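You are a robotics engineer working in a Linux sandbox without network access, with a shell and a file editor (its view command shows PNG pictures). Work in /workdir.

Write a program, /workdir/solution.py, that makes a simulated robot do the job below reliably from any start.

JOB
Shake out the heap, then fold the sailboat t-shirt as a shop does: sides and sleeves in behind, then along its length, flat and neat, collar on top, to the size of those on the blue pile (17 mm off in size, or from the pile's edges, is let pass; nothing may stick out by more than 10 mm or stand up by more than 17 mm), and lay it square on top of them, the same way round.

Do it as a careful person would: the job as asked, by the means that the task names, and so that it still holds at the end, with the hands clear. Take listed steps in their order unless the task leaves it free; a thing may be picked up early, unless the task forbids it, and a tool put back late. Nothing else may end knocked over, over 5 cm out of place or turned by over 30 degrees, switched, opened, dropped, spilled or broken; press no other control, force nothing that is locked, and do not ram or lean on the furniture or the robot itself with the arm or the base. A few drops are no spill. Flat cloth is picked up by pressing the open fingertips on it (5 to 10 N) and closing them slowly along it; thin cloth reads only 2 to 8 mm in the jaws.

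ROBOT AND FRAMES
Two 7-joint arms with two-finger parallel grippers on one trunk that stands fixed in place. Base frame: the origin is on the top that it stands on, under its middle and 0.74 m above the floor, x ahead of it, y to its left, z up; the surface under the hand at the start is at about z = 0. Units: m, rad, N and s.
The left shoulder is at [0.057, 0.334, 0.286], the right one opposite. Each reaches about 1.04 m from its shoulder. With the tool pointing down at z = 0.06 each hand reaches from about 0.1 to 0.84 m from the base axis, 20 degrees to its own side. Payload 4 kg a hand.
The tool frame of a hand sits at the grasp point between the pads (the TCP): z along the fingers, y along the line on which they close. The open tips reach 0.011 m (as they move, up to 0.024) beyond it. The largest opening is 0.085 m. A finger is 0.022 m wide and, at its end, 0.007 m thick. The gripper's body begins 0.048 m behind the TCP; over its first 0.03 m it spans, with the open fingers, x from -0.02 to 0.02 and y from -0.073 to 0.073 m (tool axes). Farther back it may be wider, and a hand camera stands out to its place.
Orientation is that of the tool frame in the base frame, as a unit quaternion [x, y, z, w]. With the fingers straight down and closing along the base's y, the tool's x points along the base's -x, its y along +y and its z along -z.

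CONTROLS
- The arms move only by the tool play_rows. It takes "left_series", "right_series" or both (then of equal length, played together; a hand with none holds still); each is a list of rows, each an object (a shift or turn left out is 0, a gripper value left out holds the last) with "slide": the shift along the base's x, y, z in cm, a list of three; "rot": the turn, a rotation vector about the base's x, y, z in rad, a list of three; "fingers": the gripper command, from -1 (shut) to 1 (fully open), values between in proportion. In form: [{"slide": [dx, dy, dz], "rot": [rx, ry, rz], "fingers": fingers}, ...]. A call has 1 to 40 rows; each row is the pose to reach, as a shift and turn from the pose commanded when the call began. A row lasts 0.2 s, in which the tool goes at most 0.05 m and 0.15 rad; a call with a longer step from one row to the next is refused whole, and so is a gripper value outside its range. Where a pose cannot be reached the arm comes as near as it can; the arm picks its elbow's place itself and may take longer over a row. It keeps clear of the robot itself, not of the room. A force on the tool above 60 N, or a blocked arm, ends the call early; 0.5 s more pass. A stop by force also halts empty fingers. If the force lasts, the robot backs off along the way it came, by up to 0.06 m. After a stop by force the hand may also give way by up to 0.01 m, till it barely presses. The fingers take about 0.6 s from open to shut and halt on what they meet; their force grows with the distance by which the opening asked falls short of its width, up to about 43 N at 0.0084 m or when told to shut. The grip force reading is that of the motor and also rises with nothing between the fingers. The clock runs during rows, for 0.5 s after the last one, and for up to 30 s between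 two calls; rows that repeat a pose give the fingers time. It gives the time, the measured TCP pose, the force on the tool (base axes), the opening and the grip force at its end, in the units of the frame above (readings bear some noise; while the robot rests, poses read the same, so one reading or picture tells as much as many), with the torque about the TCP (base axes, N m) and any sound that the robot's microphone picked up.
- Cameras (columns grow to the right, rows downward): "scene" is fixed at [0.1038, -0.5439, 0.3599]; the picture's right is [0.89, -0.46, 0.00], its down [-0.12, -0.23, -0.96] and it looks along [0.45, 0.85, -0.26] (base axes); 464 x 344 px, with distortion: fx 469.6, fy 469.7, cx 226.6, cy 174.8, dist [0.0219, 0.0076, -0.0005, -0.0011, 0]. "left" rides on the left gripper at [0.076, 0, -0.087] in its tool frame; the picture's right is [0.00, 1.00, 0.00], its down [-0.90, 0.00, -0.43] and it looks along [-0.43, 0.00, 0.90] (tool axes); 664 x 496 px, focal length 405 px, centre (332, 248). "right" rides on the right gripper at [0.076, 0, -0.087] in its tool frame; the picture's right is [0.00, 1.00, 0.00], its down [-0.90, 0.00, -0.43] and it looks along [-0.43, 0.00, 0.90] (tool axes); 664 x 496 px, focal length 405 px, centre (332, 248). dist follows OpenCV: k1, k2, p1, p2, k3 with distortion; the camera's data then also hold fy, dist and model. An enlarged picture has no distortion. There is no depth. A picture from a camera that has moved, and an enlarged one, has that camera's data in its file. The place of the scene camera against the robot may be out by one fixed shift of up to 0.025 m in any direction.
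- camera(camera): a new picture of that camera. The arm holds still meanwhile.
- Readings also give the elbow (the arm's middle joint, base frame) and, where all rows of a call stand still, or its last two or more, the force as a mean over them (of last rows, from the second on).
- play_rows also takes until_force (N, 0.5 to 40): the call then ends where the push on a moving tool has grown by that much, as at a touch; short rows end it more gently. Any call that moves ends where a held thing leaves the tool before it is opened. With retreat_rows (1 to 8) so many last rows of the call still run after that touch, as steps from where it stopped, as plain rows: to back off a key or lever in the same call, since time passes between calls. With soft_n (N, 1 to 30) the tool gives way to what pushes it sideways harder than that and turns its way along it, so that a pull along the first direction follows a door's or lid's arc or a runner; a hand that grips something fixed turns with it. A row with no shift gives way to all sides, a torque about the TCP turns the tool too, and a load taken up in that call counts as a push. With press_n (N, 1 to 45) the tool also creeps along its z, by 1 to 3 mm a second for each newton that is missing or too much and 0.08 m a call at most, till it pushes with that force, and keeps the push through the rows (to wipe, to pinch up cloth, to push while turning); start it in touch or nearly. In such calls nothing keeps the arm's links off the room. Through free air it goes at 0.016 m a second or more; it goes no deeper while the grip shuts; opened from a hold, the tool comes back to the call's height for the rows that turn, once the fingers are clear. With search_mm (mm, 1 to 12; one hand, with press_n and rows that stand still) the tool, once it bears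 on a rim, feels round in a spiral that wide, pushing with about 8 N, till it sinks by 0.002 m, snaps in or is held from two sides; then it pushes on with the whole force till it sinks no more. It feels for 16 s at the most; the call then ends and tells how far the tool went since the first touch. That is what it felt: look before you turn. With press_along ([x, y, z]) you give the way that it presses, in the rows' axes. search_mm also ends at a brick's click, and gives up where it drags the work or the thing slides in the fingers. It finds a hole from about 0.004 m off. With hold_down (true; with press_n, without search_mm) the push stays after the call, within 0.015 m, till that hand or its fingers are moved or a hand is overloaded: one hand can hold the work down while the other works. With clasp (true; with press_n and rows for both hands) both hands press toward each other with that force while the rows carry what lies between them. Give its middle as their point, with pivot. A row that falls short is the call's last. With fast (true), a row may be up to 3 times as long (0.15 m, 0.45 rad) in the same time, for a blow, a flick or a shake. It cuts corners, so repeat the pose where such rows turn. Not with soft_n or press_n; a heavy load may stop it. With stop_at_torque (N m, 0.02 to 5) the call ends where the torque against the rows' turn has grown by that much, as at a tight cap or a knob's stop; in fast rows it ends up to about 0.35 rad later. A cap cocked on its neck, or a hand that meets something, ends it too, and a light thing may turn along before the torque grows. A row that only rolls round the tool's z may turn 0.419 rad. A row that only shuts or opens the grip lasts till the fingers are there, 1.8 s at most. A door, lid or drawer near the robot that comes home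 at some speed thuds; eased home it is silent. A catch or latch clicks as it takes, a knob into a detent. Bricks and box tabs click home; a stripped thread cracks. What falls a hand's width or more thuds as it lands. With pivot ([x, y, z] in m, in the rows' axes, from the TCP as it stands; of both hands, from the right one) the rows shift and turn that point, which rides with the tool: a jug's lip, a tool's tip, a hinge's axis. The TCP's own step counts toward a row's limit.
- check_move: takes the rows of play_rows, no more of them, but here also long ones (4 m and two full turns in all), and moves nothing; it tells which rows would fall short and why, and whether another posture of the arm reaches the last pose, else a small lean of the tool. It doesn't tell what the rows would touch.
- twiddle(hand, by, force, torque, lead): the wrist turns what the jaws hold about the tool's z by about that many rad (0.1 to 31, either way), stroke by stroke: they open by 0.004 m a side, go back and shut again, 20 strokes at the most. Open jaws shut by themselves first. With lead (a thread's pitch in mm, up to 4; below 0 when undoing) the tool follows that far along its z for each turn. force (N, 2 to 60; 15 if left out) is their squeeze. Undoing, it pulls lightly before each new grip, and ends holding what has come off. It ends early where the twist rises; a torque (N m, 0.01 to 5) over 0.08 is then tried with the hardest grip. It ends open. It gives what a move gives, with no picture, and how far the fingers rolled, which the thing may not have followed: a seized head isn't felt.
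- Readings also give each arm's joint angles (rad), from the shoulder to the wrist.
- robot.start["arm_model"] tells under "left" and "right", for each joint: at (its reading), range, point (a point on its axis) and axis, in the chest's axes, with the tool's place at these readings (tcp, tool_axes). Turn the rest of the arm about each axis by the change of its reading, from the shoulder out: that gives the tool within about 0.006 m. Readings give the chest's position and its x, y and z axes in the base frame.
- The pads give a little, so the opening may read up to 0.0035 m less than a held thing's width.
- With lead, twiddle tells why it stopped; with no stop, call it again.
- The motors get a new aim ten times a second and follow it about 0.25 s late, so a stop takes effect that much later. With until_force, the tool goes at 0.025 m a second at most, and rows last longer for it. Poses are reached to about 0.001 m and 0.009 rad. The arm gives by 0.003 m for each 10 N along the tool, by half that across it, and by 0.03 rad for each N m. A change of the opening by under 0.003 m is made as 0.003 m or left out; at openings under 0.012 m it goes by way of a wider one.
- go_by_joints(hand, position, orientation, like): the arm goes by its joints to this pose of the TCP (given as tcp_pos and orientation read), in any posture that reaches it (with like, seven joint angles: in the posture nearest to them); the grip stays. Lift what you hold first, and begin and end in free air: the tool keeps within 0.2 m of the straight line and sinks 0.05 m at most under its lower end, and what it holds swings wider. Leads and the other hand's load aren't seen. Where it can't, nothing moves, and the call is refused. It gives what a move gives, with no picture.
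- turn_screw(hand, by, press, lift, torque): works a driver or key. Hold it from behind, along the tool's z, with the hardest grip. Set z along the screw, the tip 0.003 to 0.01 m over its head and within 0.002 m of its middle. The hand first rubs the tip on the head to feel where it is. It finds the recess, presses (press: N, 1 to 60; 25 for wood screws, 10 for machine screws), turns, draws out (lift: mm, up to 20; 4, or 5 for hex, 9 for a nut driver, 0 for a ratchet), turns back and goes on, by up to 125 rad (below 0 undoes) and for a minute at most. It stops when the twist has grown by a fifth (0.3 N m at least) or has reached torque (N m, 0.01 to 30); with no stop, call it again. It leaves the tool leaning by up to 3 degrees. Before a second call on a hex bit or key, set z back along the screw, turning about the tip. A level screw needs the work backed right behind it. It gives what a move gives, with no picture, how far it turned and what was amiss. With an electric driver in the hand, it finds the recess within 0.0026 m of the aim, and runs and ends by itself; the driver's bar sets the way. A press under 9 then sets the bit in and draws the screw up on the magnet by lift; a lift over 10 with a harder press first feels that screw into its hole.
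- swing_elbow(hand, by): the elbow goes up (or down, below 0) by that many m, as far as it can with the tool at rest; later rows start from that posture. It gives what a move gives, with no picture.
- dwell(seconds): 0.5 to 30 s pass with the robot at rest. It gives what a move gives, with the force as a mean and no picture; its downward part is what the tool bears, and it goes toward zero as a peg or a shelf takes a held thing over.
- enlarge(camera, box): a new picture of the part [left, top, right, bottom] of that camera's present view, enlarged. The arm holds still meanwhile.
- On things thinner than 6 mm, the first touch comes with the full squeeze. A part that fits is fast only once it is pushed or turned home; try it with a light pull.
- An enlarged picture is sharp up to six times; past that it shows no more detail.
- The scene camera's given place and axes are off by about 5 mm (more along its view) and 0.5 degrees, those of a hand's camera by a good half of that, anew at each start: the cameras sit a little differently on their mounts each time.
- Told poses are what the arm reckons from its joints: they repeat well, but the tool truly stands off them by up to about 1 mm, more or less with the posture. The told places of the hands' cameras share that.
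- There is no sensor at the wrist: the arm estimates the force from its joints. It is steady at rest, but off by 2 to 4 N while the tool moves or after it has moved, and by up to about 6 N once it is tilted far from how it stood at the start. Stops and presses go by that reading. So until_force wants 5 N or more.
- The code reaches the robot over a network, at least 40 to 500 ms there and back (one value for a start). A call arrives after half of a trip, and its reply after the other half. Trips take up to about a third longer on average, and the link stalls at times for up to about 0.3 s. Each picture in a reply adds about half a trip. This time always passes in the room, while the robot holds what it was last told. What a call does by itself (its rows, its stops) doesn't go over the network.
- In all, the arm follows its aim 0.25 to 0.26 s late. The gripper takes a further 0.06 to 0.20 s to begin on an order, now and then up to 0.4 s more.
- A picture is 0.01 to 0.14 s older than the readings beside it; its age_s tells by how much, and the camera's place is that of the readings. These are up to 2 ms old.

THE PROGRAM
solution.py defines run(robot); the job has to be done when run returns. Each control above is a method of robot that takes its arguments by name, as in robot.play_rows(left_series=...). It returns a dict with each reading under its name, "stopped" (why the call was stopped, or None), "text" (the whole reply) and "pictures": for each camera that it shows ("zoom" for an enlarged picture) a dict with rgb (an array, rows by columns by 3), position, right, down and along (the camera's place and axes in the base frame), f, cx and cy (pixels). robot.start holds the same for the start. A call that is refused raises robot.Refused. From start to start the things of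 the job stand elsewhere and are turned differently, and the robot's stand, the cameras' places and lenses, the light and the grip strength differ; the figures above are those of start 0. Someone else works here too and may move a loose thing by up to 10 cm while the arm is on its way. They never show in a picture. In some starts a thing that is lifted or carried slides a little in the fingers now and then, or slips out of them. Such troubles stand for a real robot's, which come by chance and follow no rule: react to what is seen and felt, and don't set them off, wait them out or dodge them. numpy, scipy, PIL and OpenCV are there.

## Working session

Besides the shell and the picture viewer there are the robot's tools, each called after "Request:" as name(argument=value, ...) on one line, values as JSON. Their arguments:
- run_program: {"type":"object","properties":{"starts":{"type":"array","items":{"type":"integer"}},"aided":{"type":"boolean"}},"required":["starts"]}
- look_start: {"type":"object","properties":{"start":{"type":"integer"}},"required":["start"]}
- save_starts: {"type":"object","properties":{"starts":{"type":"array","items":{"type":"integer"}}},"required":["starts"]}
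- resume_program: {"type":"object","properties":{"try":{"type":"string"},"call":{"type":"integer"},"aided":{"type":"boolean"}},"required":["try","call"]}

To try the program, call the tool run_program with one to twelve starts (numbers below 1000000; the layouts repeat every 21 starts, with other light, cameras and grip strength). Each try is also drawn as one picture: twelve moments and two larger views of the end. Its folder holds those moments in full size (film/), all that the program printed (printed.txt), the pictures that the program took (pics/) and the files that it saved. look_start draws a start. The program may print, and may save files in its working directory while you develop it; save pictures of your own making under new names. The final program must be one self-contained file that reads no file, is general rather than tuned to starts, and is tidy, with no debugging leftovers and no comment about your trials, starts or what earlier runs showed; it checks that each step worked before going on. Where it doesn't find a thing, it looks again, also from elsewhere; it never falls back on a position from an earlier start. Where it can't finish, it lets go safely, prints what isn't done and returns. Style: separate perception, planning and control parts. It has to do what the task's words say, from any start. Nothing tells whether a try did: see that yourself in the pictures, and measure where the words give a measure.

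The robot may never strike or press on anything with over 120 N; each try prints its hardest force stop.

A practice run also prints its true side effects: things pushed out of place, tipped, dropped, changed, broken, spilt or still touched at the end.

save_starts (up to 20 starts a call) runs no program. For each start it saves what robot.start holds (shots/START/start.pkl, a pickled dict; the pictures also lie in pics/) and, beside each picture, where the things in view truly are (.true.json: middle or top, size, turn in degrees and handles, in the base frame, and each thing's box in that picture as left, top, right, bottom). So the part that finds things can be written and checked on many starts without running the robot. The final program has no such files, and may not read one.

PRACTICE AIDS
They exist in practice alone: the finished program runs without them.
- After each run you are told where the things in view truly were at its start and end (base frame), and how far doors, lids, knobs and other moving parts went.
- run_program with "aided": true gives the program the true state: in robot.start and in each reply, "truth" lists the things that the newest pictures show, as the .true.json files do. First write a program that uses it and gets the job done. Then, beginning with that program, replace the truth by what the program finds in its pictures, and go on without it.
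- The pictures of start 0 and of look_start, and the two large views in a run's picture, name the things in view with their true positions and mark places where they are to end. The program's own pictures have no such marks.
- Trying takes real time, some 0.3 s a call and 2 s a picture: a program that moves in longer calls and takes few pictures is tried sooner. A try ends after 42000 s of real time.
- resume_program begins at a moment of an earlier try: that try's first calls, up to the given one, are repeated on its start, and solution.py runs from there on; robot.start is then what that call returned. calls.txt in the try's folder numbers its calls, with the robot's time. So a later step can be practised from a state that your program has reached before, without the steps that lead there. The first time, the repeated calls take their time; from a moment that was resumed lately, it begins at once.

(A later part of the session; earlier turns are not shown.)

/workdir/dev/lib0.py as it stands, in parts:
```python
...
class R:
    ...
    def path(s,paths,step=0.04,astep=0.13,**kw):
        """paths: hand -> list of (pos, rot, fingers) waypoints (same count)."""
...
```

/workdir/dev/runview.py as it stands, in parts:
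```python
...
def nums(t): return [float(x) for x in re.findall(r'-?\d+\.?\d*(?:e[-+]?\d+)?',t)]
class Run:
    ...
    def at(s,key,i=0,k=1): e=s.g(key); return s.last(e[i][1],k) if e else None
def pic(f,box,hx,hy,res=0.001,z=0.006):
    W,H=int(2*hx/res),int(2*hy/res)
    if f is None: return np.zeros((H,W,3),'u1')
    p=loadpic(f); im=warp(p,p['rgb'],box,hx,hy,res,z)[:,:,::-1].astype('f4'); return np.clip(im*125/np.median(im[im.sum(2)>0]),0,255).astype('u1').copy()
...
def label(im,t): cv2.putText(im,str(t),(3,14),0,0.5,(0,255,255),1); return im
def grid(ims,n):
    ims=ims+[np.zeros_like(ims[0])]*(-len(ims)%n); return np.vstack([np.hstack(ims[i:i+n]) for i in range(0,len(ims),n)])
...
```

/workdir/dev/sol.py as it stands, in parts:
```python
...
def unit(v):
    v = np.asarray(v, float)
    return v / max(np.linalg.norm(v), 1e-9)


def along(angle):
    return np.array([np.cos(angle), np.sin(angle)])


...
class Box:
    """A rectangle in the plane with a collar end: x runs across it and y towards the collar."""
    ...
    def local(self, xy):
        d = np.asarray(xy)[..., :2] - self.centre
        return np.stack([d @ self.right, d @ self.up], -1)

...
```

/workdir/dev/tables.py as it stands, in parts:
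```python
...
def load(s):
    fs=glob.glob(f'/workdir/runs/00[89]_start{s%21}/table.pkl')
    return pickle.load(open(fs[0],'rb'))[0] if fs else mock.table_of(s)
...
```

```bash
cd /workdir; cat dev/logger.py dev/xp.py dev/runview.py dev/sum.sh dev/v1.py
```

```text
import sys,time,os,numpy as np
class Logged:
    """Wraps the robot: logs each call to log.txt and keeps the newest truth."""
    def __init__(s,robot):
        s._r=robot; s.start=robot.start; s.Refused=robot.Refused; s.truth=robot.start.get('truth'); s.n=0
    def shirt(s): return s._shirt
    def __getattr__(s,name):
        def call(**k):
            t=time.time(); s.n+=1
            try: o=getattr(s._r,name)(**k)
            except Exception as e: print(f'#{s.n} {name} REFUSED {e}',flush=True); raise
            s.truth=o.get('truth') or s.truth
            for x in o.get('truth') or []:
                if 'sail' in x['name']: s._shirt=x
            opts={a:b for a,b in k.items() if not a.endswith('series') and a not in('position','orientation','like')}
            rows=len(k.get('left_series') or k.get('right_series') or [])
            line=f"#{s.n} {name} n={rows} {opts} real={time.time()-t:.0f} t={o.get('t')}"
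            if 'left_tcp_pos' in o:
                for h in('left','right'):
                    if h+'_series' in k or k.get('hand')==h: line+=f" {h[0]}:{np.round(o[h+'_tcp_pos'],3).tolist()} w={o[h+'_gripper_width']:.4f} g={o[h+'_gripper_force']} F={o[h+'_ft_force']} q={np.round(o[h+'_joint angles'],1).tolist()} e={np.round(o[h+'_elbow'],2).tolist()}"
                extra=[l for l in o['text'].split('\n') if l and not l.startswith(('t:','left_','right_','chest','left joints','right joints'))]
                if extra: line+=' !! '+' / '.join(extra)
            if name=='check_move' and 'every row' not in o['text']: line+=' !! '+o['text']
            print(line,flush=True)
            return o
        return call
"""Helpers for experiments."""
import os,sys,time,pickle,numpy as np
from sol import *
import logger
np.set_printoptions(precision=3,suppress=True,linewidth=220)
def variant(tag):
    os.makedirs('/tmp/var',exist_ok=True)
    for k in range(100):
        try: os.close(os.open(f'/tmp/var/{tag}_{k}',os.O_CREAT|os.O_EXCL)); return k
        except FileExistsError: pass
def state(r,label):
    t=r.shirt(); print('STATE',label,{k:v for k,v in t.items() if k not in('name','box')},flush=True); return t
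def true_pile(r):
    for t in r.start['truth']:
        if 'folded' in t['name'] and t['centre'][2]>0.02: return Box(t['centre'][:2],np.radians(t['yaw']+90),0.18,0.22,0.031)
def assign(job,paths,verbose=True):
    """paths: two pose paths; picks hands and headings."""
    best=None
    for order in (HANDS,HANDS[::-1]):
        rows,_=in_steps(dict(zip(order,paths)),0.04,0.2)
        rows={h:np.vstack([p[0],rows[h]]) for h,p in zip(order,paths)}
        m,room=job.space.with_best_headings(rows)
        if best is None or room>best[1]: best={h:turned(p,m[h][0,3]-p[0,3]) for h,p in zip(order,paths)},room
    if verbose: print('  plan room',round(best[1],3),{h:p[0] for h,p in best[0].items()})
    return best[0]
def grab(job,move,opening=0.055,sweeps=None):
    a=job.arms
    a.travel({h:raised(p[0],0.05) for h,p in move.items()},opening,0.14)
    a.pinch({h:p[0] for h,p in move.items()},opening,sweeps)
    print('  jaws',[a.jaws(h) for h in move])
def shake(job,d,amp=0.04,n=2,dz=0.0):
    a=job.arms; s=np.r_[amp*np.asarray(d),dz,0,0,0]
    seq=[1,1,-1,-1]*n+[0,0]
    a.play({h:a.pose[h]+np.outer(seq,s) for h in HANDS},fast=True)
def overhead(job,r,label,centre,half=0.27):
    pts=np.array([[centre[0]+dx,centre[1]+dy,0] for dx in(-half,0,half) for dy in(-half,0,half)])
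    v=job.arms.look(pts,0.5)[0]; state(r,label)
    c=Cloth(v,job.table,job.space.pile); return c
def start(robot,tag,mock=False):
    if not mock: sys.stdout=open('log.txt','w',buffering=1)
    k=variant(tag); print('variant',k,os.getcwd(),time.strftime('%X'))
    r=logger.Logged(robot); r._shirt=[t for t in robot.start['truth'] if 'sail' in t['name']][0] if robot.start.get('truth') else None
    return r,k
import re,sys,glob,os,numpy as np,cv2
from sol import *
from stereo import warp,truepile,heights,show
from top import loadpic
def nums(t): return [float(x) for x in re.findall(r'-?\d+\.?\d*(?:e[-+]?\d+)?',t)]
class Run:
    def __init__(s,name):
        s.name=name; s.dir=f'/workdir/runs/{name}'; s.L=open(s.dir+'/log.txt').read().split('\n'); s.start=int(name.split('start')[-1])
        s.zoom={}; fs=sorted(glob.glob(s.dir+'/pics/*zoom.png'),key=lambda f:int(os.path.basename(f).split('_')[0])); ns=[int(l.split()[0][1:]) for l in s.L if l.startswith('#') and ' enlarge ' in l]
        s.zoom=dict(zip(ns,fs)); s.ev=[]; n=0
        for l in s.L:
            if l.startswith('#'): n=int(l.split()[0][1:])
            elif l and l.split()[0].isupper(): s.ev.append((l.split()[0],n,l))
        g=lambda k:[e for e in s.ev if e[0]==k]; s.g=g
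        if g('SITE'): v=nums(g('SITE')[0][2]); s.site=Box(v[:2],v[2],0.32,0.44)
        if g('BODY'): b=nums(g('BODY')[0][2]); s.body=Box(s.site.at(b[0],b[1]),s.site.angle+b[2],b[3],b[4])
        s.pile=truepile(s.start)
    def last(s,n,k=1): return [s.zoom[m] for m in sorted(s.zoom) if m<=n][-k:]
    def at(s,key,i=0,k=1): e=s.g(key); return s.last(e[i][1],k) if e else None
def pic(f,box,hx,hy,res=0.001,z=0.006):
    W,H=int(2*hx/res),int(2*hy/res)
    if f is None: return np.zeros((H,W,3),'u1')
    p=loadpic(f); im=warp(p,p['rgb'],box,hx,hy,res,z)[:,:,::-1].astype('f4'); return np.clip(im*125/np.median(im[im.sum(2)>0]),0,255).astype('u1').copy()
def mark(im,hx,hy,res,x,y0,y1,col=(255,255,255)):
    P=lambda a,b:(int(round((a+hx)/res)),int(round((hy-b)/res))); cv2.rectangle(im,P(-x,y1),P(x,y0),col,1); return im
def label(im,t): cv2.putText(im,str(t),(3,14),0,0.5,(0,255,255),1); return im
def grid(ims,n):
    ims=ims+[np.zeros_like(ims[0])]*(-len(ims)%n); return np.vstack([np.hstack(ims[i:i+n]) for i in range(0,len(ims),n)])
if __name__=='__main__':
    b,what=sys.argv[1:3]; R=[Run(f'{b}_start{s}') for s in sys.argv[3:]]; ims=[]
    for r in R:
        if what=='flat' and r.g('BODY'): ims.append(label(pic(r.at('BODY')[0],r.body,0.26,0.25,0.0015),r.start))
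        if what=='strip' and r.g('STRIP'): ims.append(label(mark(pic(r.at('STRIP')[0],r.body,0.14,0.25,0.001,0.01),0.14,0.25,0.001,0.0945,-0.22,0.22),r.start))
        if what=='packet' and r.g('PACKET'): ims.append(label(mark(pic(r.at('PACKET')[0],Box(r.body.at(0,0.107),r.body.angle,0,0),0.14,0.15,0.0008,0.014),0.14,0.15,0.0008,0.0945,-0.1145,0.1145),r.start))
        if what in('final','first') and r.g('STACK'): ims.append(label(mark(pic(r.at('STACK',-1 if what=='final' else 0,2)[0],r.pile,0.14,0.16,0.0008,0.056),0.14,0.16,0.0008,0.0945,-0.1145,0.1145),r.start))
    cv2.imwrite('/workdir/view/a.png',grid(ims,{'strip':6}.get(what,5 if len(ims) in(5,9,10) else 4)))
b=$1; shift
for s in "$@"; do f=/workdir/runs/${b}_start$s/log.txt; echo "== $s L$((s%21)) $(grep -h '^Not done\|Error' $f | cut -c1-170 | head -2 | tr '\n' ' ')"; grep -h "^DID\|^JAWS\|^FLAT" $f | sed 's/^DID \(.\)[a-z]* \([0-9]*\).*/\1\2 |/; s/^FLAT \(.\).*/flat=\1/; s/^JAWS//; s/\/[0-9]*//g' | tr '\n' ' '; echo; grep -h "^PACKET\|^STACK" $f | sed -E 's/([0-9]\.[0-9]{3})[0-9]+/\1/g; s/ \[.it.*//' | cut -c1-80 | tr '\n' ' '; echo; done
import sys
from runview import *
b=sys.argv[1]; R=[Run(f'{b}_start{s}') for s in sys.argv[2:]]; top=[];bot=[]
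for r in R:
    top.append(label(mark(pic(r.at('PACKET')[0],Box(r.body.at(0,-0.165),r.body.angle+np.pi,0,0),0.14,0.16,0.0011,0.016),0.14,0.16,0.0011,0.0945,-0.1145,0.1145),r.start))
    bot.append(label(mark(pic(r.at('STACK',0,2)[0],r.pile,0.14,0.16,0.0011,0.059),0.14,0.16,0.0011,0.0945,-0.1145,0.1145),r.start))
cv2.imwrite('/workdir/view/a.png',grid(top+bot,len(R)))
```

```bash
cd /workdir/dev; cat > v5.py <<'E'
import sys
from runview import *
b=sys.argv[1]; R=[Run(f'{b}_start{s}') for s in sys.argv[2:]]; ims=[]
for r in R:
    e=r.g('PACKET')[0]; box=Box(r.body.at(0,-0.165),r.body.angle+np.pi,0,0)
    im=pic(r.at('PACKET')[0],box,0.14,0.16,0.0008,0.016)
    pl=[x for x in r.g('PLAN') if x[1]>=e[1]][0][2]; v=[nums(t) for t in re.findall(r'array\(\[([^\]]*)\]',pl)]
    jw=[x for x in r.g('JAWS') if x[1]>=e[1]][0][2]
    for p,c in zip((v[0],v[2]),((0,0,255),(0,255,0))):
        q=box.local(np.array(p[:2])); P=lambda a:(int((a[0]+0.14)/0.0008),int((0.16-a[1])/0.0008))
        d=box.local(box.centre+along(p[3]+np.pi/2))*0.0225; cv2.line(im,P(q-d),P(q+d),c,1); cv2.circle(im,P(q+d),3,c,1); cv2.circle(im,P(q-d),3,c,1)
        ln=box.local(box.centre+np.array(p[4:6]))*0.05; cv2.line(im,P(q),P(q+ln),(255,255,255),1)
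    ims.append(label(im,f'{r.start} {jw[5:]}'))
cv2.imwrite('/workdir/view/a.png',grid(ims,4))
E
python v5.py 018 314 313 302 296 300 304 308 309 310 311 299
```

```text
(no output)
```

View /workdir/view/a.png

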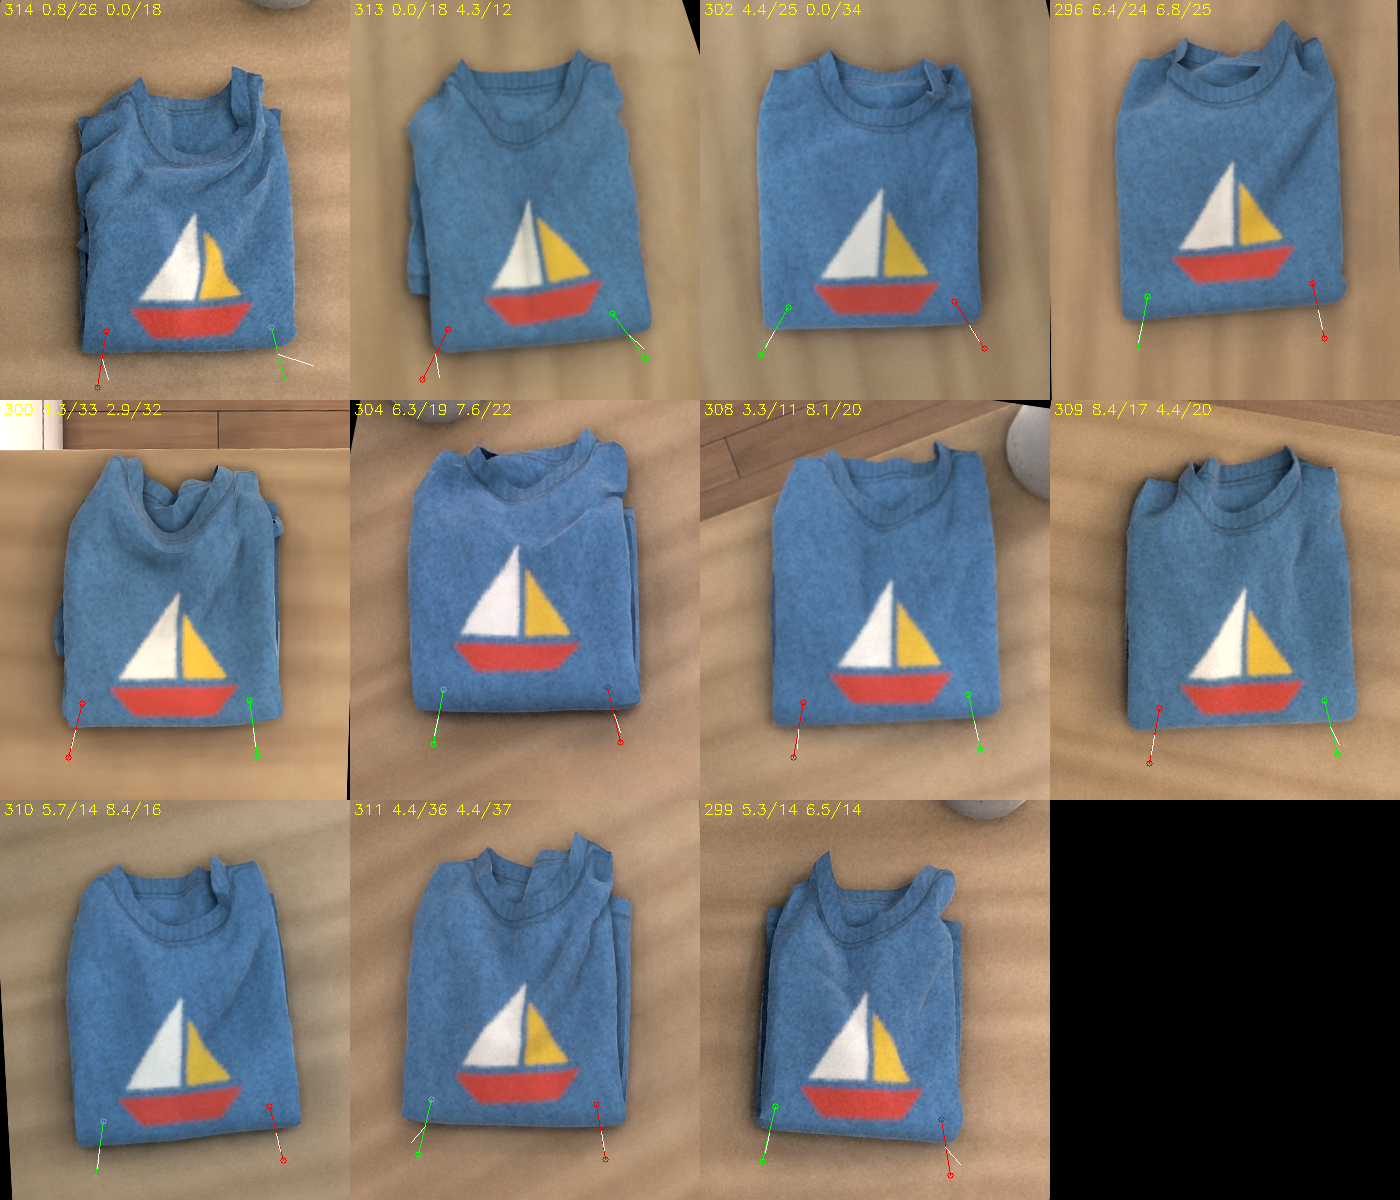

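```bash
cd /workdir/runs; for f in 01[2-8]_start*/log.txt; do d=$(dirname $f); p=$(grep -n "^PACKET" $f | head -1 | cut -d: -f1); [ -z "$p" ] && continue; echo "$d $(grep -h '^V ' $f | sed "s/.*'S': \({[^}]*}\).*/\1/; s/^V.*//" | cut -c1-90) | $(tail -n +$p $f | grep '^JAWS' | head -2 | tr '\n' ' ' | cut -c1-60) | $(tail -n +$p $f | grep '^STACK' | head -1 | sed 's/ \[.it.*//' | cut -c7-62)"; done
```

```text
014_start12  |  | 
014_start3  |  | 
014_start33  |  | 
014_start38  |  | 
014_start39  |  | 
014_start54  |  | 
014_start60  |  | 
014_start75  |  | 
015_start218 {'lean': 0.0, 'end_lean': 0.8} | JAWS [0.0, 0.0015] JAWS [0.0015, 0.002]  | 150 [ 0.044 -0.001 -0.056  0.052] 0.074 0.023 ['the prin
015_start222 {'depth': 0.042, 'opening': 0.045} | JAWS [0.0, 0.0061] JAWS [0.0, 0.0032]  | 204 [ 0.069 -0.066  0.01   0.014] 0.079 0.028 ['the prin
015_start227 {'depth': 0.042, 'opening': 0.05, 'lean': 0.25, 'end_lean': 0.8} | JAWS [0.0029, 0.0033]  | 
015_start228 {'run': 0.024, 'x': 0.06} | JAWS [0.0064, 0.0064]  | 
015_start23 {} | JAWS [0.0043, 0.0035]  | 156 [ 0.004  0.06  -0.022  0.025] 0.066 0.011
015_start24 {} | JAWS [0.0071, 0.0031]  | 133 [ 0.007  0.009 -0.024  0.008] 0.063 0.013
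015_start28 {'skew': 0.4} | JAWS [0.0023, 0.0003] JAWS [0.0036, 0.0033]  | 155 [ 0.011  0.007 -0.022  0.002] 0.068 0.023
016_start254 {'height': 0.2} | JAWS 4.7/21 5.5/14  | 188 [ 0.019  0.016 -0.01  -0.002] 0.069 0.01
016_start255 {'height': 0.12} | JAWS 0.0/12 2.2/17 JAWS 1.1/21 2.2/30  | 226 [ 0.041 -0.031  0.063  0.06 ] 0.042 0.024 ['the prin
016_start256 {'height': 0.18} | JAWS 4.0/23 3.6/36  | 193 [0.015 0.004 0.003 0.001] 0.067 0.018
016_start259 {'height': 0.22} | JAWS 6.4/19 7.6/13  | 194 [ 0.031  0.002 -0.02   0.012] 0.07 0.012
016_start260 {'height': 0.26} | JAWS 0.0/34 1.6/29 JAWS 0.0/16 0.8/44  | 
016_start261 {'bite': 0.012, 'height': 0.18} | JAWS 0.0/27 1.3/20 JAWS 0.0/30 1.7/37  | 
016_start263 {'bite': 0.025, 'opening': 0.055, 'height': 0.18} | JAWS 7.1/19 5.9/24  | 190 [ 0.006  0.009 -0.008 -0.004] 0.067 0.042 ['a part o
016_start265 {'lean': 0.5, 'end_lean': 0.7, 'height': 0.18} | JAWS 1.1/27 3.5/27  | 207 [0.04  0.    0.058 0.088] 0.05 0.059 ['the print is 
016_start270 {'skew': 0.0, 'height': 0.15} | JAWS 0.0/31 0.0/11 JAWS 0.0/31 0.7/39  | 
017_start273  | JAWS 5.3/26 4.1/26  | 164 [ 0.009 -0.006  0.01  -0.007] 0.073 0.013 []
017_start274  | JAWS 6.0/13 2.3/24  | 163 [ 0.005 -0.002 -0.008 -0.002] 0.071 0.01 []
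017_start276  | JAWS 5.6/30 7.9/12  | 161 [ 0.006 -0.007 -0.003 -0.007] 0.063 0.013 []
017_start277  | JAWS 7.2/19 6.8/14  | 162 [ 0.021  0.005  0.002 -0.006] 0.058 0.026
017_start280 {'height': 0.12} | JAWS 2.4/26 2.4/26  | 158 [ 0.002 -0.002 -0.002 -0.013] 0.072 0.01 []
017_start281  | JAWS 6.8/15 5.6/14  | 156 [-0.004  0.003 -0.011  0.008] 0.064 0.009 []
017_start282 {'height': 0.16} | JAWS 6.8/26 6.8/25  | 156 [ 0.009  0.002 -0.012  0.006] 0.071 0.011 []
017_start287 {'height': 0.12} | JAWS 0.3/37 2.9/42 JAWS 0.0/33  | 
018_start296  | JAWS 6.4/24 6.8/25  | 181 [-0.011  0.01  -0.001  0.015] 0.072 0.013 []
018_start299  | JAWS 5.3/14 6.5/14  | 251 [-0.005 -0.002  0.    -0.014] 0.07 0.013 []
018_start300  | JAWS 4.3/33 2.9/32  | 216 [-0.005  0.     0.01  -0.004] 0.075 0.01 []
018_start302  | JAWS 4.4/25 0.0/34 JAWS 0.0/30  | 182 [-0.033  0.028  0.032 -0.036] 0.068 0.01
018_start304  | JAWS 6.3/19 7.6/22  | 198 [-0.005 -0.    -0.001 -0.002] 0.065 0.009 []
018_start308  | JAWS 3.3/11 8.1/20  | 187 [ 0.012 -0.009  0.005 -0.008] 0.069 0.01 []
018_start309  | JAWS 8.4/17 4.4/20  | 180 [-0.007  0.005 -0.004 -0.003] 0.069 0.012 []
018_start310  | JAWS 5.7/14 8.4/16  | 219 [-0.001 -0.001 -0.001 -0.007] 0.071 0.01 []
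018_start311  | JAWS 4.4/36 4.4/37  | 194 [-0.    -0.008 -0.006  0.002] 0.07 0.009 []
018_start313  | JAWS 0.0/18 4.3/12 JAWS 0.0/18  | 188 [ 0.011  0.002  0.019 -0.025] 0.068 0.016
018_start314  | JAWS 0.8/26 0.0/18 JAWS 0.0/20  | 
```

```bash
cd /workdir/dev; python v1.py 016 263 256 259 254 2>&1 | tail -3; grep -h "^STACK\|^STATE inspect" ../runs/016_start263/log.txt | cut -c1-250; cat tables.py | head -30; ls ../runs/018_start302/pics | wc -l; head -c 600 ../runs/018_start302/calls.txt
```

```text
STATE inspect {'centre': [0.309, 0.272, 0.053], 'corners': [[0.387, 0.38, 0.056], [0.208, 0.357, 0.053], [0.227, 0.163, 0.053], [0.424, 0.192, 0.05]], 'top_z': 0.075, 'own_corners': [[0.345, 0.177, 0.051], [0.281, 0.17, 0.051], [0.291, 0.257, 0.055],
STACK 190 [ 0.006  0.009 -0.008 -0.004] 0.067 0.042 ['a part of it stands up']
STATE inspect {'centre': [0.309, 0.272, 0.053], 'corners': [[0.387, 0.38, 0.055], [0.208, 0.357, 0.052], [0.226, 0.163, 0.053], [0.424, 0.192, 0.05]], 'top_z': 0.072, 'own_corners': [[0.345, 0.177, 0.051], [0.281, 0.17, 0.051], [0.291, 0.257, 0.055],
STACK 206 [ 0.008  0.009 -0.007 -0.003] 0.067 0.042 ['a part of it stands up']
import glob,pickle,sol,util,numpy as np,cv2,mock
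def load(s):
    fs=glob.glob(f'/workdir/runs/00[89]_start{s%21}/table.pkl')
    return pickle.load(open(fs[0],'rb'))[0] if fs else mock.table_of(s)
if __name__=='__main__':
    ims=[]
    for s in range(21):
        T=load(s); fs=sorted(glob.glob(f'/workdir/runs/00[89]_start{s}/pics/*.png'))[3:7]
        im=np.zeros((760,540,3),'u1')
        for f in fs:
            p=util.loadpic(f); m=util.rgbmap(p); seen=sol.View(p).from_above()[3]; im[seen]=(m*(120/np.median(m[seen]))).clip(0,255).astype('u1')[seen]
        im[T.clutter]=(0,0,160); util.poly(im,T.corners,(0,255,0),w=2)
        for w in T.walls: util.poly(im,[w[:2]*w[2]+sol.left_of(w[:2]),w[:2]*w[2]-sol.left_of(w[:2])],(0,0,255),False,2)
        for p in sol.POSTS: cv2.circle(im,tuple(int(v) for v in sol.to_cell(p[:2])),int(p[2]/sol.CELL),(255,255,255),2)
        ims.append(util.upright(im)[50:,50:-50]); print(s,np.round(T.walls,3).tolist(),end='; ')
    cv2.imwrite('../view/b.png',util.sheet(ims,6,320,list(range(21))))
78
1 2.2 s swing_elbow
2 4.4 s swing_elbow
3 4.5 s check_move
4 6.3 s play_rows
5 6.4 s check_move
6 8.2 s play_rows
7 8.3 s check_move
8 10.3 s play_rows
9 10.4 s check_move
10 12.0 s play_rows
11 12.3 s camera
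12 12.5 s camera
13 12.9 s check_move
14 15.3 s play_rows
15 15.4 s check_move
16 17.5 s play_rows
17 17.7 s check_move
18 19.6 s play_rows
19 19.7 s check_move
20 20.7 s play_rows
21 21.8 s swing_elbow
22 21.9 s camera
23 22.1 s camera
24 22.6 s check_move
25 26.0 s play_rows
26 26.9 s swing_elbow
27 28.0 s dwell
28 28.1 s enlarge
29 28.3 s check_move
30 29.6 s play_rows
31 30.8 s swing_
```

View /workdir/view/a.png

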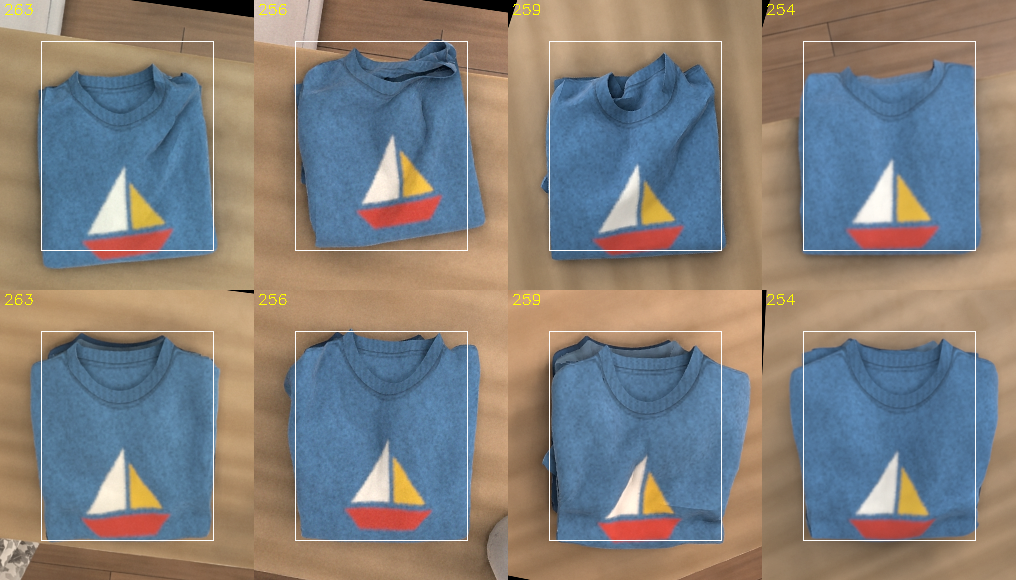

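```bash
cd /workdir/dev; cat > t30.py <<'E'
from runview import *
rows=[]
for d in sorted(glob.glob('/workdir/runs/01[678]_start*')):
    r=Run(os.path.basename(d)); stage='spread'; plan=None
    for k,n,l in r.ev:
        if k=='BODY': stage='side'
        if k=='STRIP': stage='length'
        if k=='PACKET': stage='stack'
        if k=='PLAN': plan=[nums(t) for t in re.findall(r'array\(\[([^\]]*)\]',l)][::2]
        if k=='JAWS' and plan:
            j=[float(x.split('/')[0]) for x in l.split()[1:]]; g=[float(x.split('/')[1]) for x in l.split()[1:]]
            for p,w,f in zip(plan,j,g): rows.append((stage,abs(np.array(p[4:6])@along(p[3])),w,f,r.name))
            plan=None
for st in('spread','side','length','stack'):
    for lo,hi in((0,0.1),(0.1,0.25),(0.25,0.42),(0.42,1)):
        w=np.array([x[2] for x in rows if x[0]==st and lo<=x[1]<hi])
        if len(w): print(st,lo,len(w),'empty',(w<0.7).sum(),'thin',((w>=0.7)&(w<1.3)).sum(),'median',np.median(w))
E
python t30.py; grep -n "stopped\|!!" ../runs/018_start295/log.txt | tail -5 | cut -c1-700; tail -12 ../runs/018_start295/log.txt | cut -c1-600
```

```text
spread 0 96 empty 0 thin 0 median 4.8
spread 0.1 24 empty 0 thin 0 median 4.8
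spread 0.25 10 empty 0 thin 0 median 4.449999999999999
spread 0.42 4 empty 0 thin 0 median 7.5
side 0 82 empty 0 thin 1 median 3.05
side 0.1 21 empty 0 thin 0 median 2.7
side 0.25 15 empty 0 thin 0 median 2.9
side 0.42 10 empty 0 thin 0 median 2.45
length 0 78 empty 21 thin 1 median 2.4
length 0.1 7 empty 0 thin 0 median 3.2
length 0.25 2 empty 0 thin 0 median 2.5
length 0.42 3 empty 0 thin 0 median 2.9
stack 0 59 empty 10 thin 4 median 4.1
stack 0.1 19 empty 8 thin 2 median 0.8
stack 0.25 3 empty 3 thin 0 median 0.0
stack 0.42 1 empty 1 thin 0 median 0.0
66:#56 play_rows n=2 {} real=72 t=89.1 l:[0.515, 0.062, 0.112] w=0.0399 g=0.1 F=[0.4, 1.2, 1.4] q=[0.5, 0.6, -0.2, 1.8, 0.4, 0.5, 2.2] e=[0.27, 0.22, 0.64] r:[0.129, 0.093, 0.117] w=0.0408 g=0.2 F=[-2.4, 0.2, 2.6] q=[1.4, 0.5, 0.0, 1.8, -0.0, 0.8, -1.5] e=[0.1, -0.12, 0.65] !! stops so far: 1, the hardest at 60 N
68:#58 play_rows n=3 {} real=16 t=90.8 l:[0.516, 0.062, 0.204] w=0.0399 g=0.1 F=[1.1, 0.7, 1.8] q=[0.4, 0.5, -0.2, 1.7, 0.3, 0.8, 2.4] e=[0.23, 0.26, 0.67] r:[0.129, 0.092, 0.204] w=0.0408 g=0.0 F=[-0.1, 0.0, -1.5] q=[1.4, 0.4, 0.0, 1.7, -0.0, 1.0, -1.5] e=[0.09, -0.17, 0.68] !! stops so far: 1, the hardest at 60 N
69:#59 play_rows n=2 {} real=4 t=92.0 l:[0.516, 0.062, 0.203] w=0.0399 g=0.1 F=[1.2, 0.7, 1.6] q=[0.4, 0.5, -0.2, 1.7, 0.3, 0.8, 2.4] e=[0.23, 0.26, 0.67] r:[0.129, 0.092, 0.204] w=0.0408 g=0.0 F=[-0.1, 0.0, -1.4] q=[1.4, 0.4, 0.0, 1.7, -0.0, 1.0, -1.5] e=[0.09, -0.17, 0.68] !! stops so far: 1, the hardest at 60 N
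71:#61 play_rows n=1 {} real=3 t=93.1 l:[0.516, 0.062, 0.203] w=0.0399 g=0.1 F=[1.2, 0.6, 1.6] q=[0.4, 0.5, -0.2, 1.7, 0.3, 0.8, 2.4] e=[0.23, 0.26, 0.67] r:[0.129, 0.092, 0.204] w=0.0408 g=0.2 F=[-0.2, 0.1, -1.5] q=[1.4, 0.4, 0.0, 1.7, -0.0, 1.0, -1.5] e=[0.09, -0.17, 0.68] !! stops so far: 1, the hardest at 60 N
72:Not done: a move ended early (stopped in row 8 (left hand): the force on the tool passed its limit at 60 N (the readings are from after the stop); the commanded pose is now the measured one).
#52 check_move n=15 {} real=10 t=None
#53 play_rows n=15 {} real=104 t=85.8 l:[0.515, 0.062, 0.268] w=0.0048 g=23.2 F=[-1.4, 0.4, -0.3] q=[0.4, 0.4, -0.2, 1.6, 0.3, 1.0, 2.4] e=[0.2, 0.27, 0.68] r:[0.129, 0.091, 0.234] w=0.0048 g=16.8 F=[0.1, 0.2, -1.1] q=[1.4, 0.4, 0.0, 1.7, -0.0, 1.1, -1.5] e=[0.09, -0.19, 0.68] !! stops so far: 1, the hardest at 60 N / stopped in row 8 (left hand): the force on the tool passed its limit at 60 N (the readings are from after the stop); the commanded pose is now the measured one
#54 check_move n=4 {} real=11 t=None
#55 play_rows n=4 {} real=76 t=87.6 l:[0.516, 0.062, 0.112] w=0.0048 g=23.7 F=[0.3, 1.4, 1.1] q=[0.5, 0.6, -0.2, 1.8, 0.4, 0.5, 2.2] e=[0.27, 0.22, 0.64] r:[0.129, 0.093, 0.117] w=0.0048 g=17.2 F=[-2.2, 0.1, 2.5] q=[1.4, 0.5, 0.0, 1.8, -0.0, 0.8, -1.5] e=[0.1, -0.12, 0.65] !! stops so far: 1, the hardest at 60 N
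#56 play_rows n=2 {} real=72 t=89.1 l:[0.515, 0.062, 0.112] w=0.0399 g=0.1 F=[0.4, 1.2, 1.4] q=[0.5, 0.6, -0.2, 1.8, 0.4, 0.5, 2.2] e=[0.27, 0.22, 0.64] r:[0.129, 0.093, 0.117] w=0.0408 g=0.2 F=[-2.4, 0.2, 2.6] q=[1.4, 0.5, 0.0, 1.8, -0.0, 0.8, -1.5] e=[0.1, -0.12, 0.65] !! stops so far: 1, the hardest at 60 N
#57 check_move n=3 {} real=8 t=None
#58 play_rows n=3 {} real=16 t=90.8 l:[0.516, 0.062, 0.204] w=0.0399 g=0.1 F=[1.1, 0.7, 1.8] q=[0.4, 0.5, -0.2, 1.7, 0.3, 0.8, 2.4] e=[0.23, 0.26, 0.67] r:[0.129, 0.092, 0.204] w=0.0408 g=0.0 F=[-0.1, 0.0, -1.5] q=[1.4, 0.4, 0.0, 1.7, -0.0, 1.0, -1.5] e=[0.09, -0.17, 0.68] !! stops so far: 1, the hardest at 60 N
#59 play_rows n=2 {} real=4 t=92.0 l:[0.516, 0.062, 0.203] w=0.0399 g=0.1 F=[1.2, 0.7, 1.6] q=[0.4, 0.5, -0.2, 1.7, 0.3, 0.8, 2.4] e=[0.23, 0.26, 0.67] r:[0.129, 0.092, 0.204] w=0.0408 g=0.0 F=[-0.1, 0.0, -1.4] q=[1.4, 0.4, 0.0, 1.7, -0.0, 1.0, -1.5] e=[0.09, -0.17, 0.68] !! stops so far: 1, the hardest at 60 N
#60 check_move n=1 {} real=2 t=None
#61 play_rows n=1 {} real=3 t=93.1 l:[0.516, 0.062, 0.203] w=0.0399 g=0.1 F=[1.2, 0.6, 1.6] q=[0.4, 0.5, -0.2, 1.7, 0.3, 0.8, 2.4] e=[0.23, 0.26, 0.67] r:[0.129, 0.092, 0.204] w=0.0408 g=0.2 F=[-0.2, 0.1, -1.5] q=[1.4, 0.4, 0.0, 1.7, -0.0, 1.0, -1.5] e=[0.09, -0.17, 0.68] !! stops so far: 1, the hardest at 60 N
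Not done: a move ended early (stopped in row 8 (left hand): the force on the tool passed its limit at 60 N (the readings are from after the stop); the commanded pose is now the measured one).
done 19:49:50
```

View /workdir/runs/018_start295/film.png

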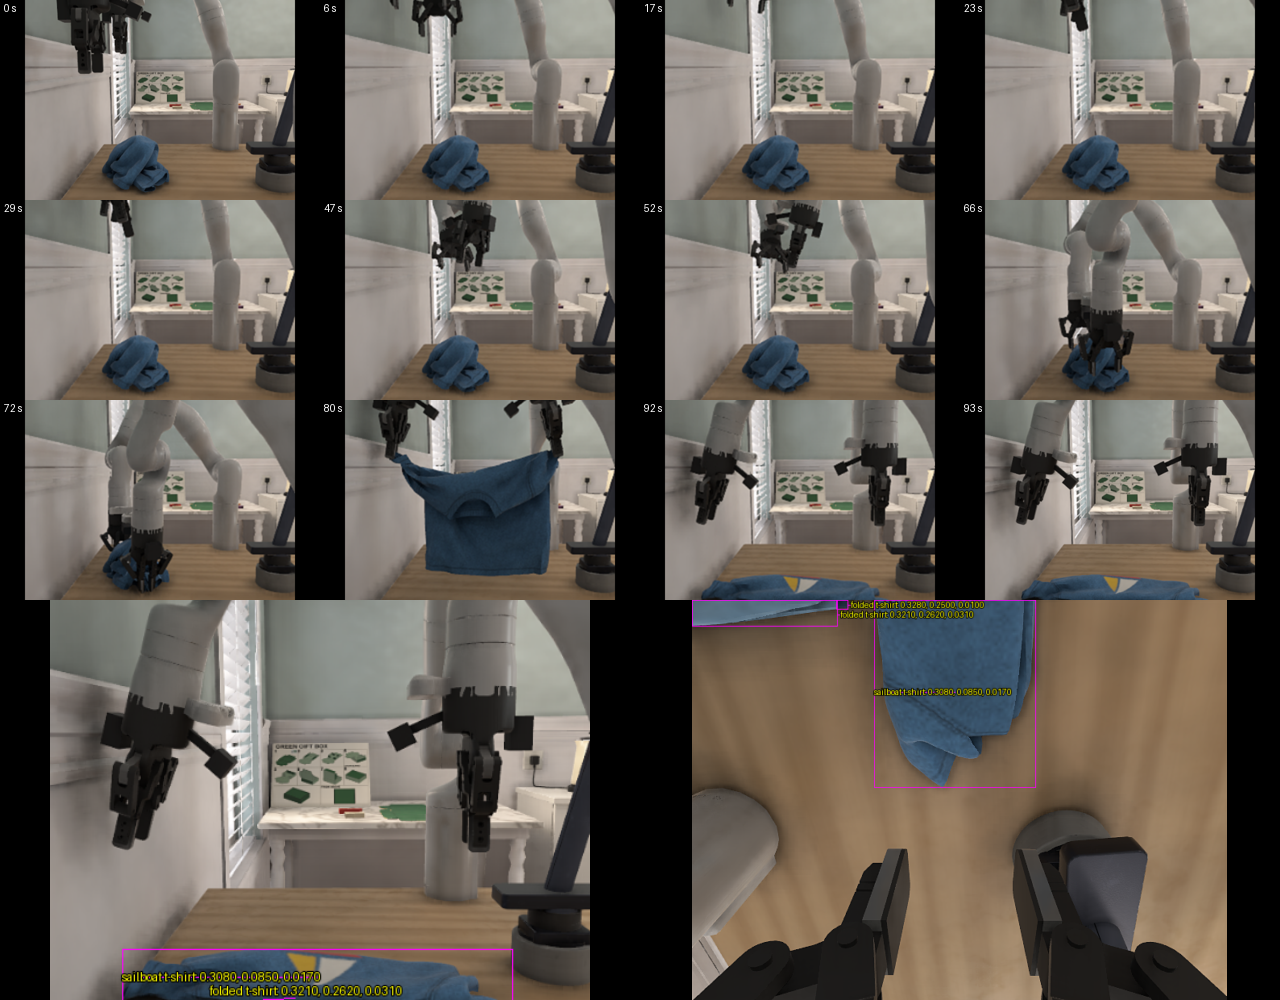

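```bash
cd /workdir/dev; cat > t31.py <<'E'
from runview import *
rows=[]
for d in sorted(glob.glob('/workdir/runs/01[678]_start*')):
    r=Run(os.path.basename(d)); on=False; plan=None
    for i,l in enumerate(r.L):
        if l.startswith('PACKET'): on=True
        if on and l.startswith('PLAN'): plan=[nums(t) for t in re.findall(r'array\(\[([^\]]*)\]',l)][::2]
        if on and plan and l.startswith('JAWS'):
            j=[float(x.split('/')[0]) for x in l.split()[1:]]
            z=lambda L:[nums(t)[2] for t in re.findall(r' [lr]:(\[[^\]]*\])',L)]
            F=lambda L:[nums(t) for t in re.findall(r'F=(\[[^\]]*\])',L)]
            axis=unit(np.array(plan[0][:2])-plan[1][:2])
            for k,p in enumerate(plan):
                ln=np.array(p[4:6]); out=along(p[3]+np.pi/2); out*=np.sign(out@ln) or 1; away=along(p[3])*np.sign(along(p[3])@axis*(1-2*k))
                rows.append((j[k],r.name[:3]+'_'+str(r.start),round(ln@out,2),round(ln@away,2),round(np.arcsin(abs(out@axis)),2),z(r.L[i-2])[k],z(r.L[i-1])[k],round(np.array(F(r.L[i-2])[k][:2])@out,1),F(r.L[i-2])[k][2],F(r.L[i-1])[k][2]))
            break
print('jaw run lean side skew z1 z2 Fout Fz1 Fz2')
for x in sorted(rows): print(*x)
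E
python t31.py; python - <<'E'
import sys; sys.path.insert(0,'/workdir/dev')
import tables; T=tables.load(1); print(T.walls,T.corners)
E
grep -h "^PLAN" ../runs/018_start295/log.txt | cut -c1-400
```

```text
jaw run lean side skew z1 z2 Fout Fz1 Fz2
0.0 016_255 0.3 0.04 0.24 0.028 0.026 6.1 8.2 2.9
0.0 016_260 0.09 0.26 0.27 0.029 0.029 -0.3 5.1 3.0
0.0 016_261 0.3 0.23 0.67 0.03 0.027 3.7 4.4 0.1
0.0 016_270 0.09 -0.0 0.23 0.027 0.028 0.7 1.7 1.4
0.0 016_270 0.09 0.04 0.17 0.026 0.027 0.4 6.1 3.8
0.0 018_302 0.3 -0.0 0.55 0.028 0.028 5.5 7.9 4.9
0.0 018_313 0.3 -0.22 0.56 0.029 0.029 3.5 9.8 9.5
0.0 018_314 0.3 0.49 0.22 0.03 0.028 8.8 10.3 5.4
0.3 017_287 0.3 -0.26 0.53 0.029 0.029 8.5 9.8 9.3
0.8 018_314 0.3 -0.15 0.18 0.029 0.029 3.1 9.2 12.2
1.1 016_265 0.15 0.0 0.39 0.026 0.026 0.4 2.6 2.4
1.3 016_261 0.3 -0.0 0.43 0.03 0.031 2.5 0.1 -0.9
1.6 016_260 0.09 -0.0 0.13 0.027 0.029 1.4 2.3 5.2
2.2 016_255 0.3 -0.0 0.16 0.027 0.026 4.5 1.7 1.3
2.3 017_274 0.3 -0.11 0.22 0.028 0.03 0.5 9.9 11.2
2.4 017_280 0.3 0.0 0.19 0.027 0.028 3.4 10.4 8.0
2.4 017_280 0.3 0.0 0.21 0.028 0.028 3.6 10.4 10.7
2.9 017_287 0.3 0.11 0.57 0.028 0.029 5.9 8.5 11.1
2.9 018_300 0.3 -0.0 0.13 0.027 0.028 3.8 9.5 11.7
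3.3 018_308 0.3 -0.04 0.23 0.028 0.029 2.4 9.2 8.1
3.5 016_265 0.15 -0.0 0.01 0.029 0.03 -1.0 0.5 1.5
3.6 016_256 0.3 -0.04 0.2 0.029 0.03 1.2 1.4 4.0
4.0 016_256 0.3 0.07 0.19 0.03 0.03 0.3 3.5 4.1
4.1 017_273 0.3 -0.0 0.19 0.028 0.029 1.8 7.2 10.5
4.3 018_300 0.3 0.0 0.27 0.028 0.03 4.4 8.6 9.8
4.3 018_313 0.3 0.07 0.53 0.028 0.029 6.2 11.1 11.1
4.4 018_302 0.3 -0.0 0.55 0.027 0.029 4.2 10.4 10.0
4.4 018_309 0.3 0.08 0.18 0.028 0.03 3.3 9.2 7.9
4.4 018_311 0.3 0.0 0.19 0.028 0.029 3.1 10.1 9.8
4.4 018_311 0.3 0.15 0.21 0.028 0.031 5.0 10.0 10.5
4.7 016_254 0.3 -0.0 0.57 0.028 0.03 1.2 3.3 3.4
5.3 017_273 0.3 0.0 0.21 0.027 0.03 3.8 9.7 9.6
5.3 018_299 0.3 0.19 0.25 0.029 0.029 7.5 8.1 5.9
5.5 016_254 0.3 0.0 0.53 0.031 0.031 2.1 2.7 3.0
5.6 017_276 0.3 0.0 0.23 0.028 0.03 2.6 8.4 10.5
5.6 017_281 0.3 0.0 0.58 0.027 0.028 5.2 11.0 10.1
5.7 018_310 0.3 0.0 0.17 0.027 0.029 2.5 7.7 8.0
5.9 016_263 0.3 0.0 0.18 0.029 0.031 -0.1 3.6 3.4
6.0 017_274 0.3 0.07 0.18 0.028 0.029 6.9 9.3 7.3
6.3 018_304 0.3 0.04 0.21 0.028 0.03 4.9 10.3 7.0
6.4 016_259 0.3 0.0 0.18 0.03 0.031 -0.2 4.2 4.9
6.4 018_296 0.3 -0.0 0.14 0.027 0.029 4.2 10.1 7.5
6.5 018_299 0.3 -0.0 0.16 0.027 0.028 2.0 10.8 12.4
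6.8 017_277 0.3 0.08 0.26 0.028 0.03 3.8 7.1 7.9
6.8 017_281 0.3 -0.0 0.52 0.027 0.028 4.5 10.1 9.7
6.8 017_282 0.3 -0.0 0.2 0.027 0.028 1.6 11.8 11.8
6.8 017_282 0.3 0.19 0.2 0.029 0.03 4.6 8.3 9.7
6.8 018_296 0.3 -0.0 0.26 0.027 0.03 4.0 11.6 8.8
7.1 016_263 0.3 0.0 0.22 0.028 0.03 1.2 3.4 5.7
7.2 017_277 0.3 0.0 0.14 0.028 0.029 3.0 7.1 10.0
7.6 016_259 0.3 -0.0 0.22 0.029 0.03 -0.5 0.0 3.2
7.6 018_304 0.3 0.0 0.19 0.027 0.03 3.0 7.6 9.3
7.9 017_276 0.3 0.07 0.17 0.028 0.029 2.1 8.4 9.6
8.1 018_308 0.3 -0.0 0.17 0.027 0.029 5.7 8.6 10.6
8.4 018_309 0.3 -0.0 0.22 0.028 0.03 4.0 7.3 7.2
8.4 018_310 0.3 0.0 0.23 0.027 0.029 4.1 10.5 12.5
[[0.99954395 0.0301977  0.54631871]] [[ 0.528 -0.376]
 [ 0.554 -0.246]
 [ 0.534  0.416]
 [ 0.484  0.43 ]
 [ 0.122  0.42 ]
 [-0.06   0.326]
 [-0.06  -0.326]
 [ 0.138 -0.38 ]]
PLAN 42 26.5 {'left': (array([ 0.338,  0.045,  0.004, -1.187, -0.042,  0.104]), array([ 0.494, -0.17 ,  0.012, -3.242, -0.2  ,  0.   ]), np.float64(0.2)), 'right': (array([ 0.425, -0.148,  0.004,  1.954,  0.028, -0.07 ]), array([ 0.106, -0.13 ,  0.012, -0.1  ,  0.141,  0.141]), np.float64(0.28))}
```

```bash
cd /workdir/runs/018_start295; ls film; python - <<'E'
import cv2,glob,json,numpy as np
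fs=sorted(glob.glob('film/*.png')); im=cv2.imread(fs[11]); print(fs[11],im.shape)
import pickle
p=json.load(open(glob.glob('pics/*scene.json')[0])); print({k:v for k,v in p.items() if k!='rgb'})
im=cv2.resize(im,None,fx=1200/im.shape[1],fy=1200/im.shape[1],interpolation=cv2.INTER_CUBIC); cv2.imwrite('/workdir/view/a.png',np.clip(im*1.5,0,255).astype('u1'))
E
```

```text
00_0s.png
01_6s.png
02_17s.png
03_23s.png
04_29s.png
05_47s.png
06_52s.png
07_66s.png
08_72s.png
09_80s.png
10_92s.png
11_93s.png
film/11_93s.png (400, 640, 3)
{'position': [0.2822, 0.6855, 0.3143], 'right': [-0.9994, -0.0354, 0.0], 'down': [-0.0047, 0.1314, -0.9913], 'along': [0.0351, -0.9907, -0.1314], 'f': 469.6, 'cx': 226.6, 'cy': 174.8, 'fy': 469.7, 'dist': [0.0219, 0.0076, -0.0005, -0.0011, 0], 'model': 'radial', 'age_s': 0.111}
```

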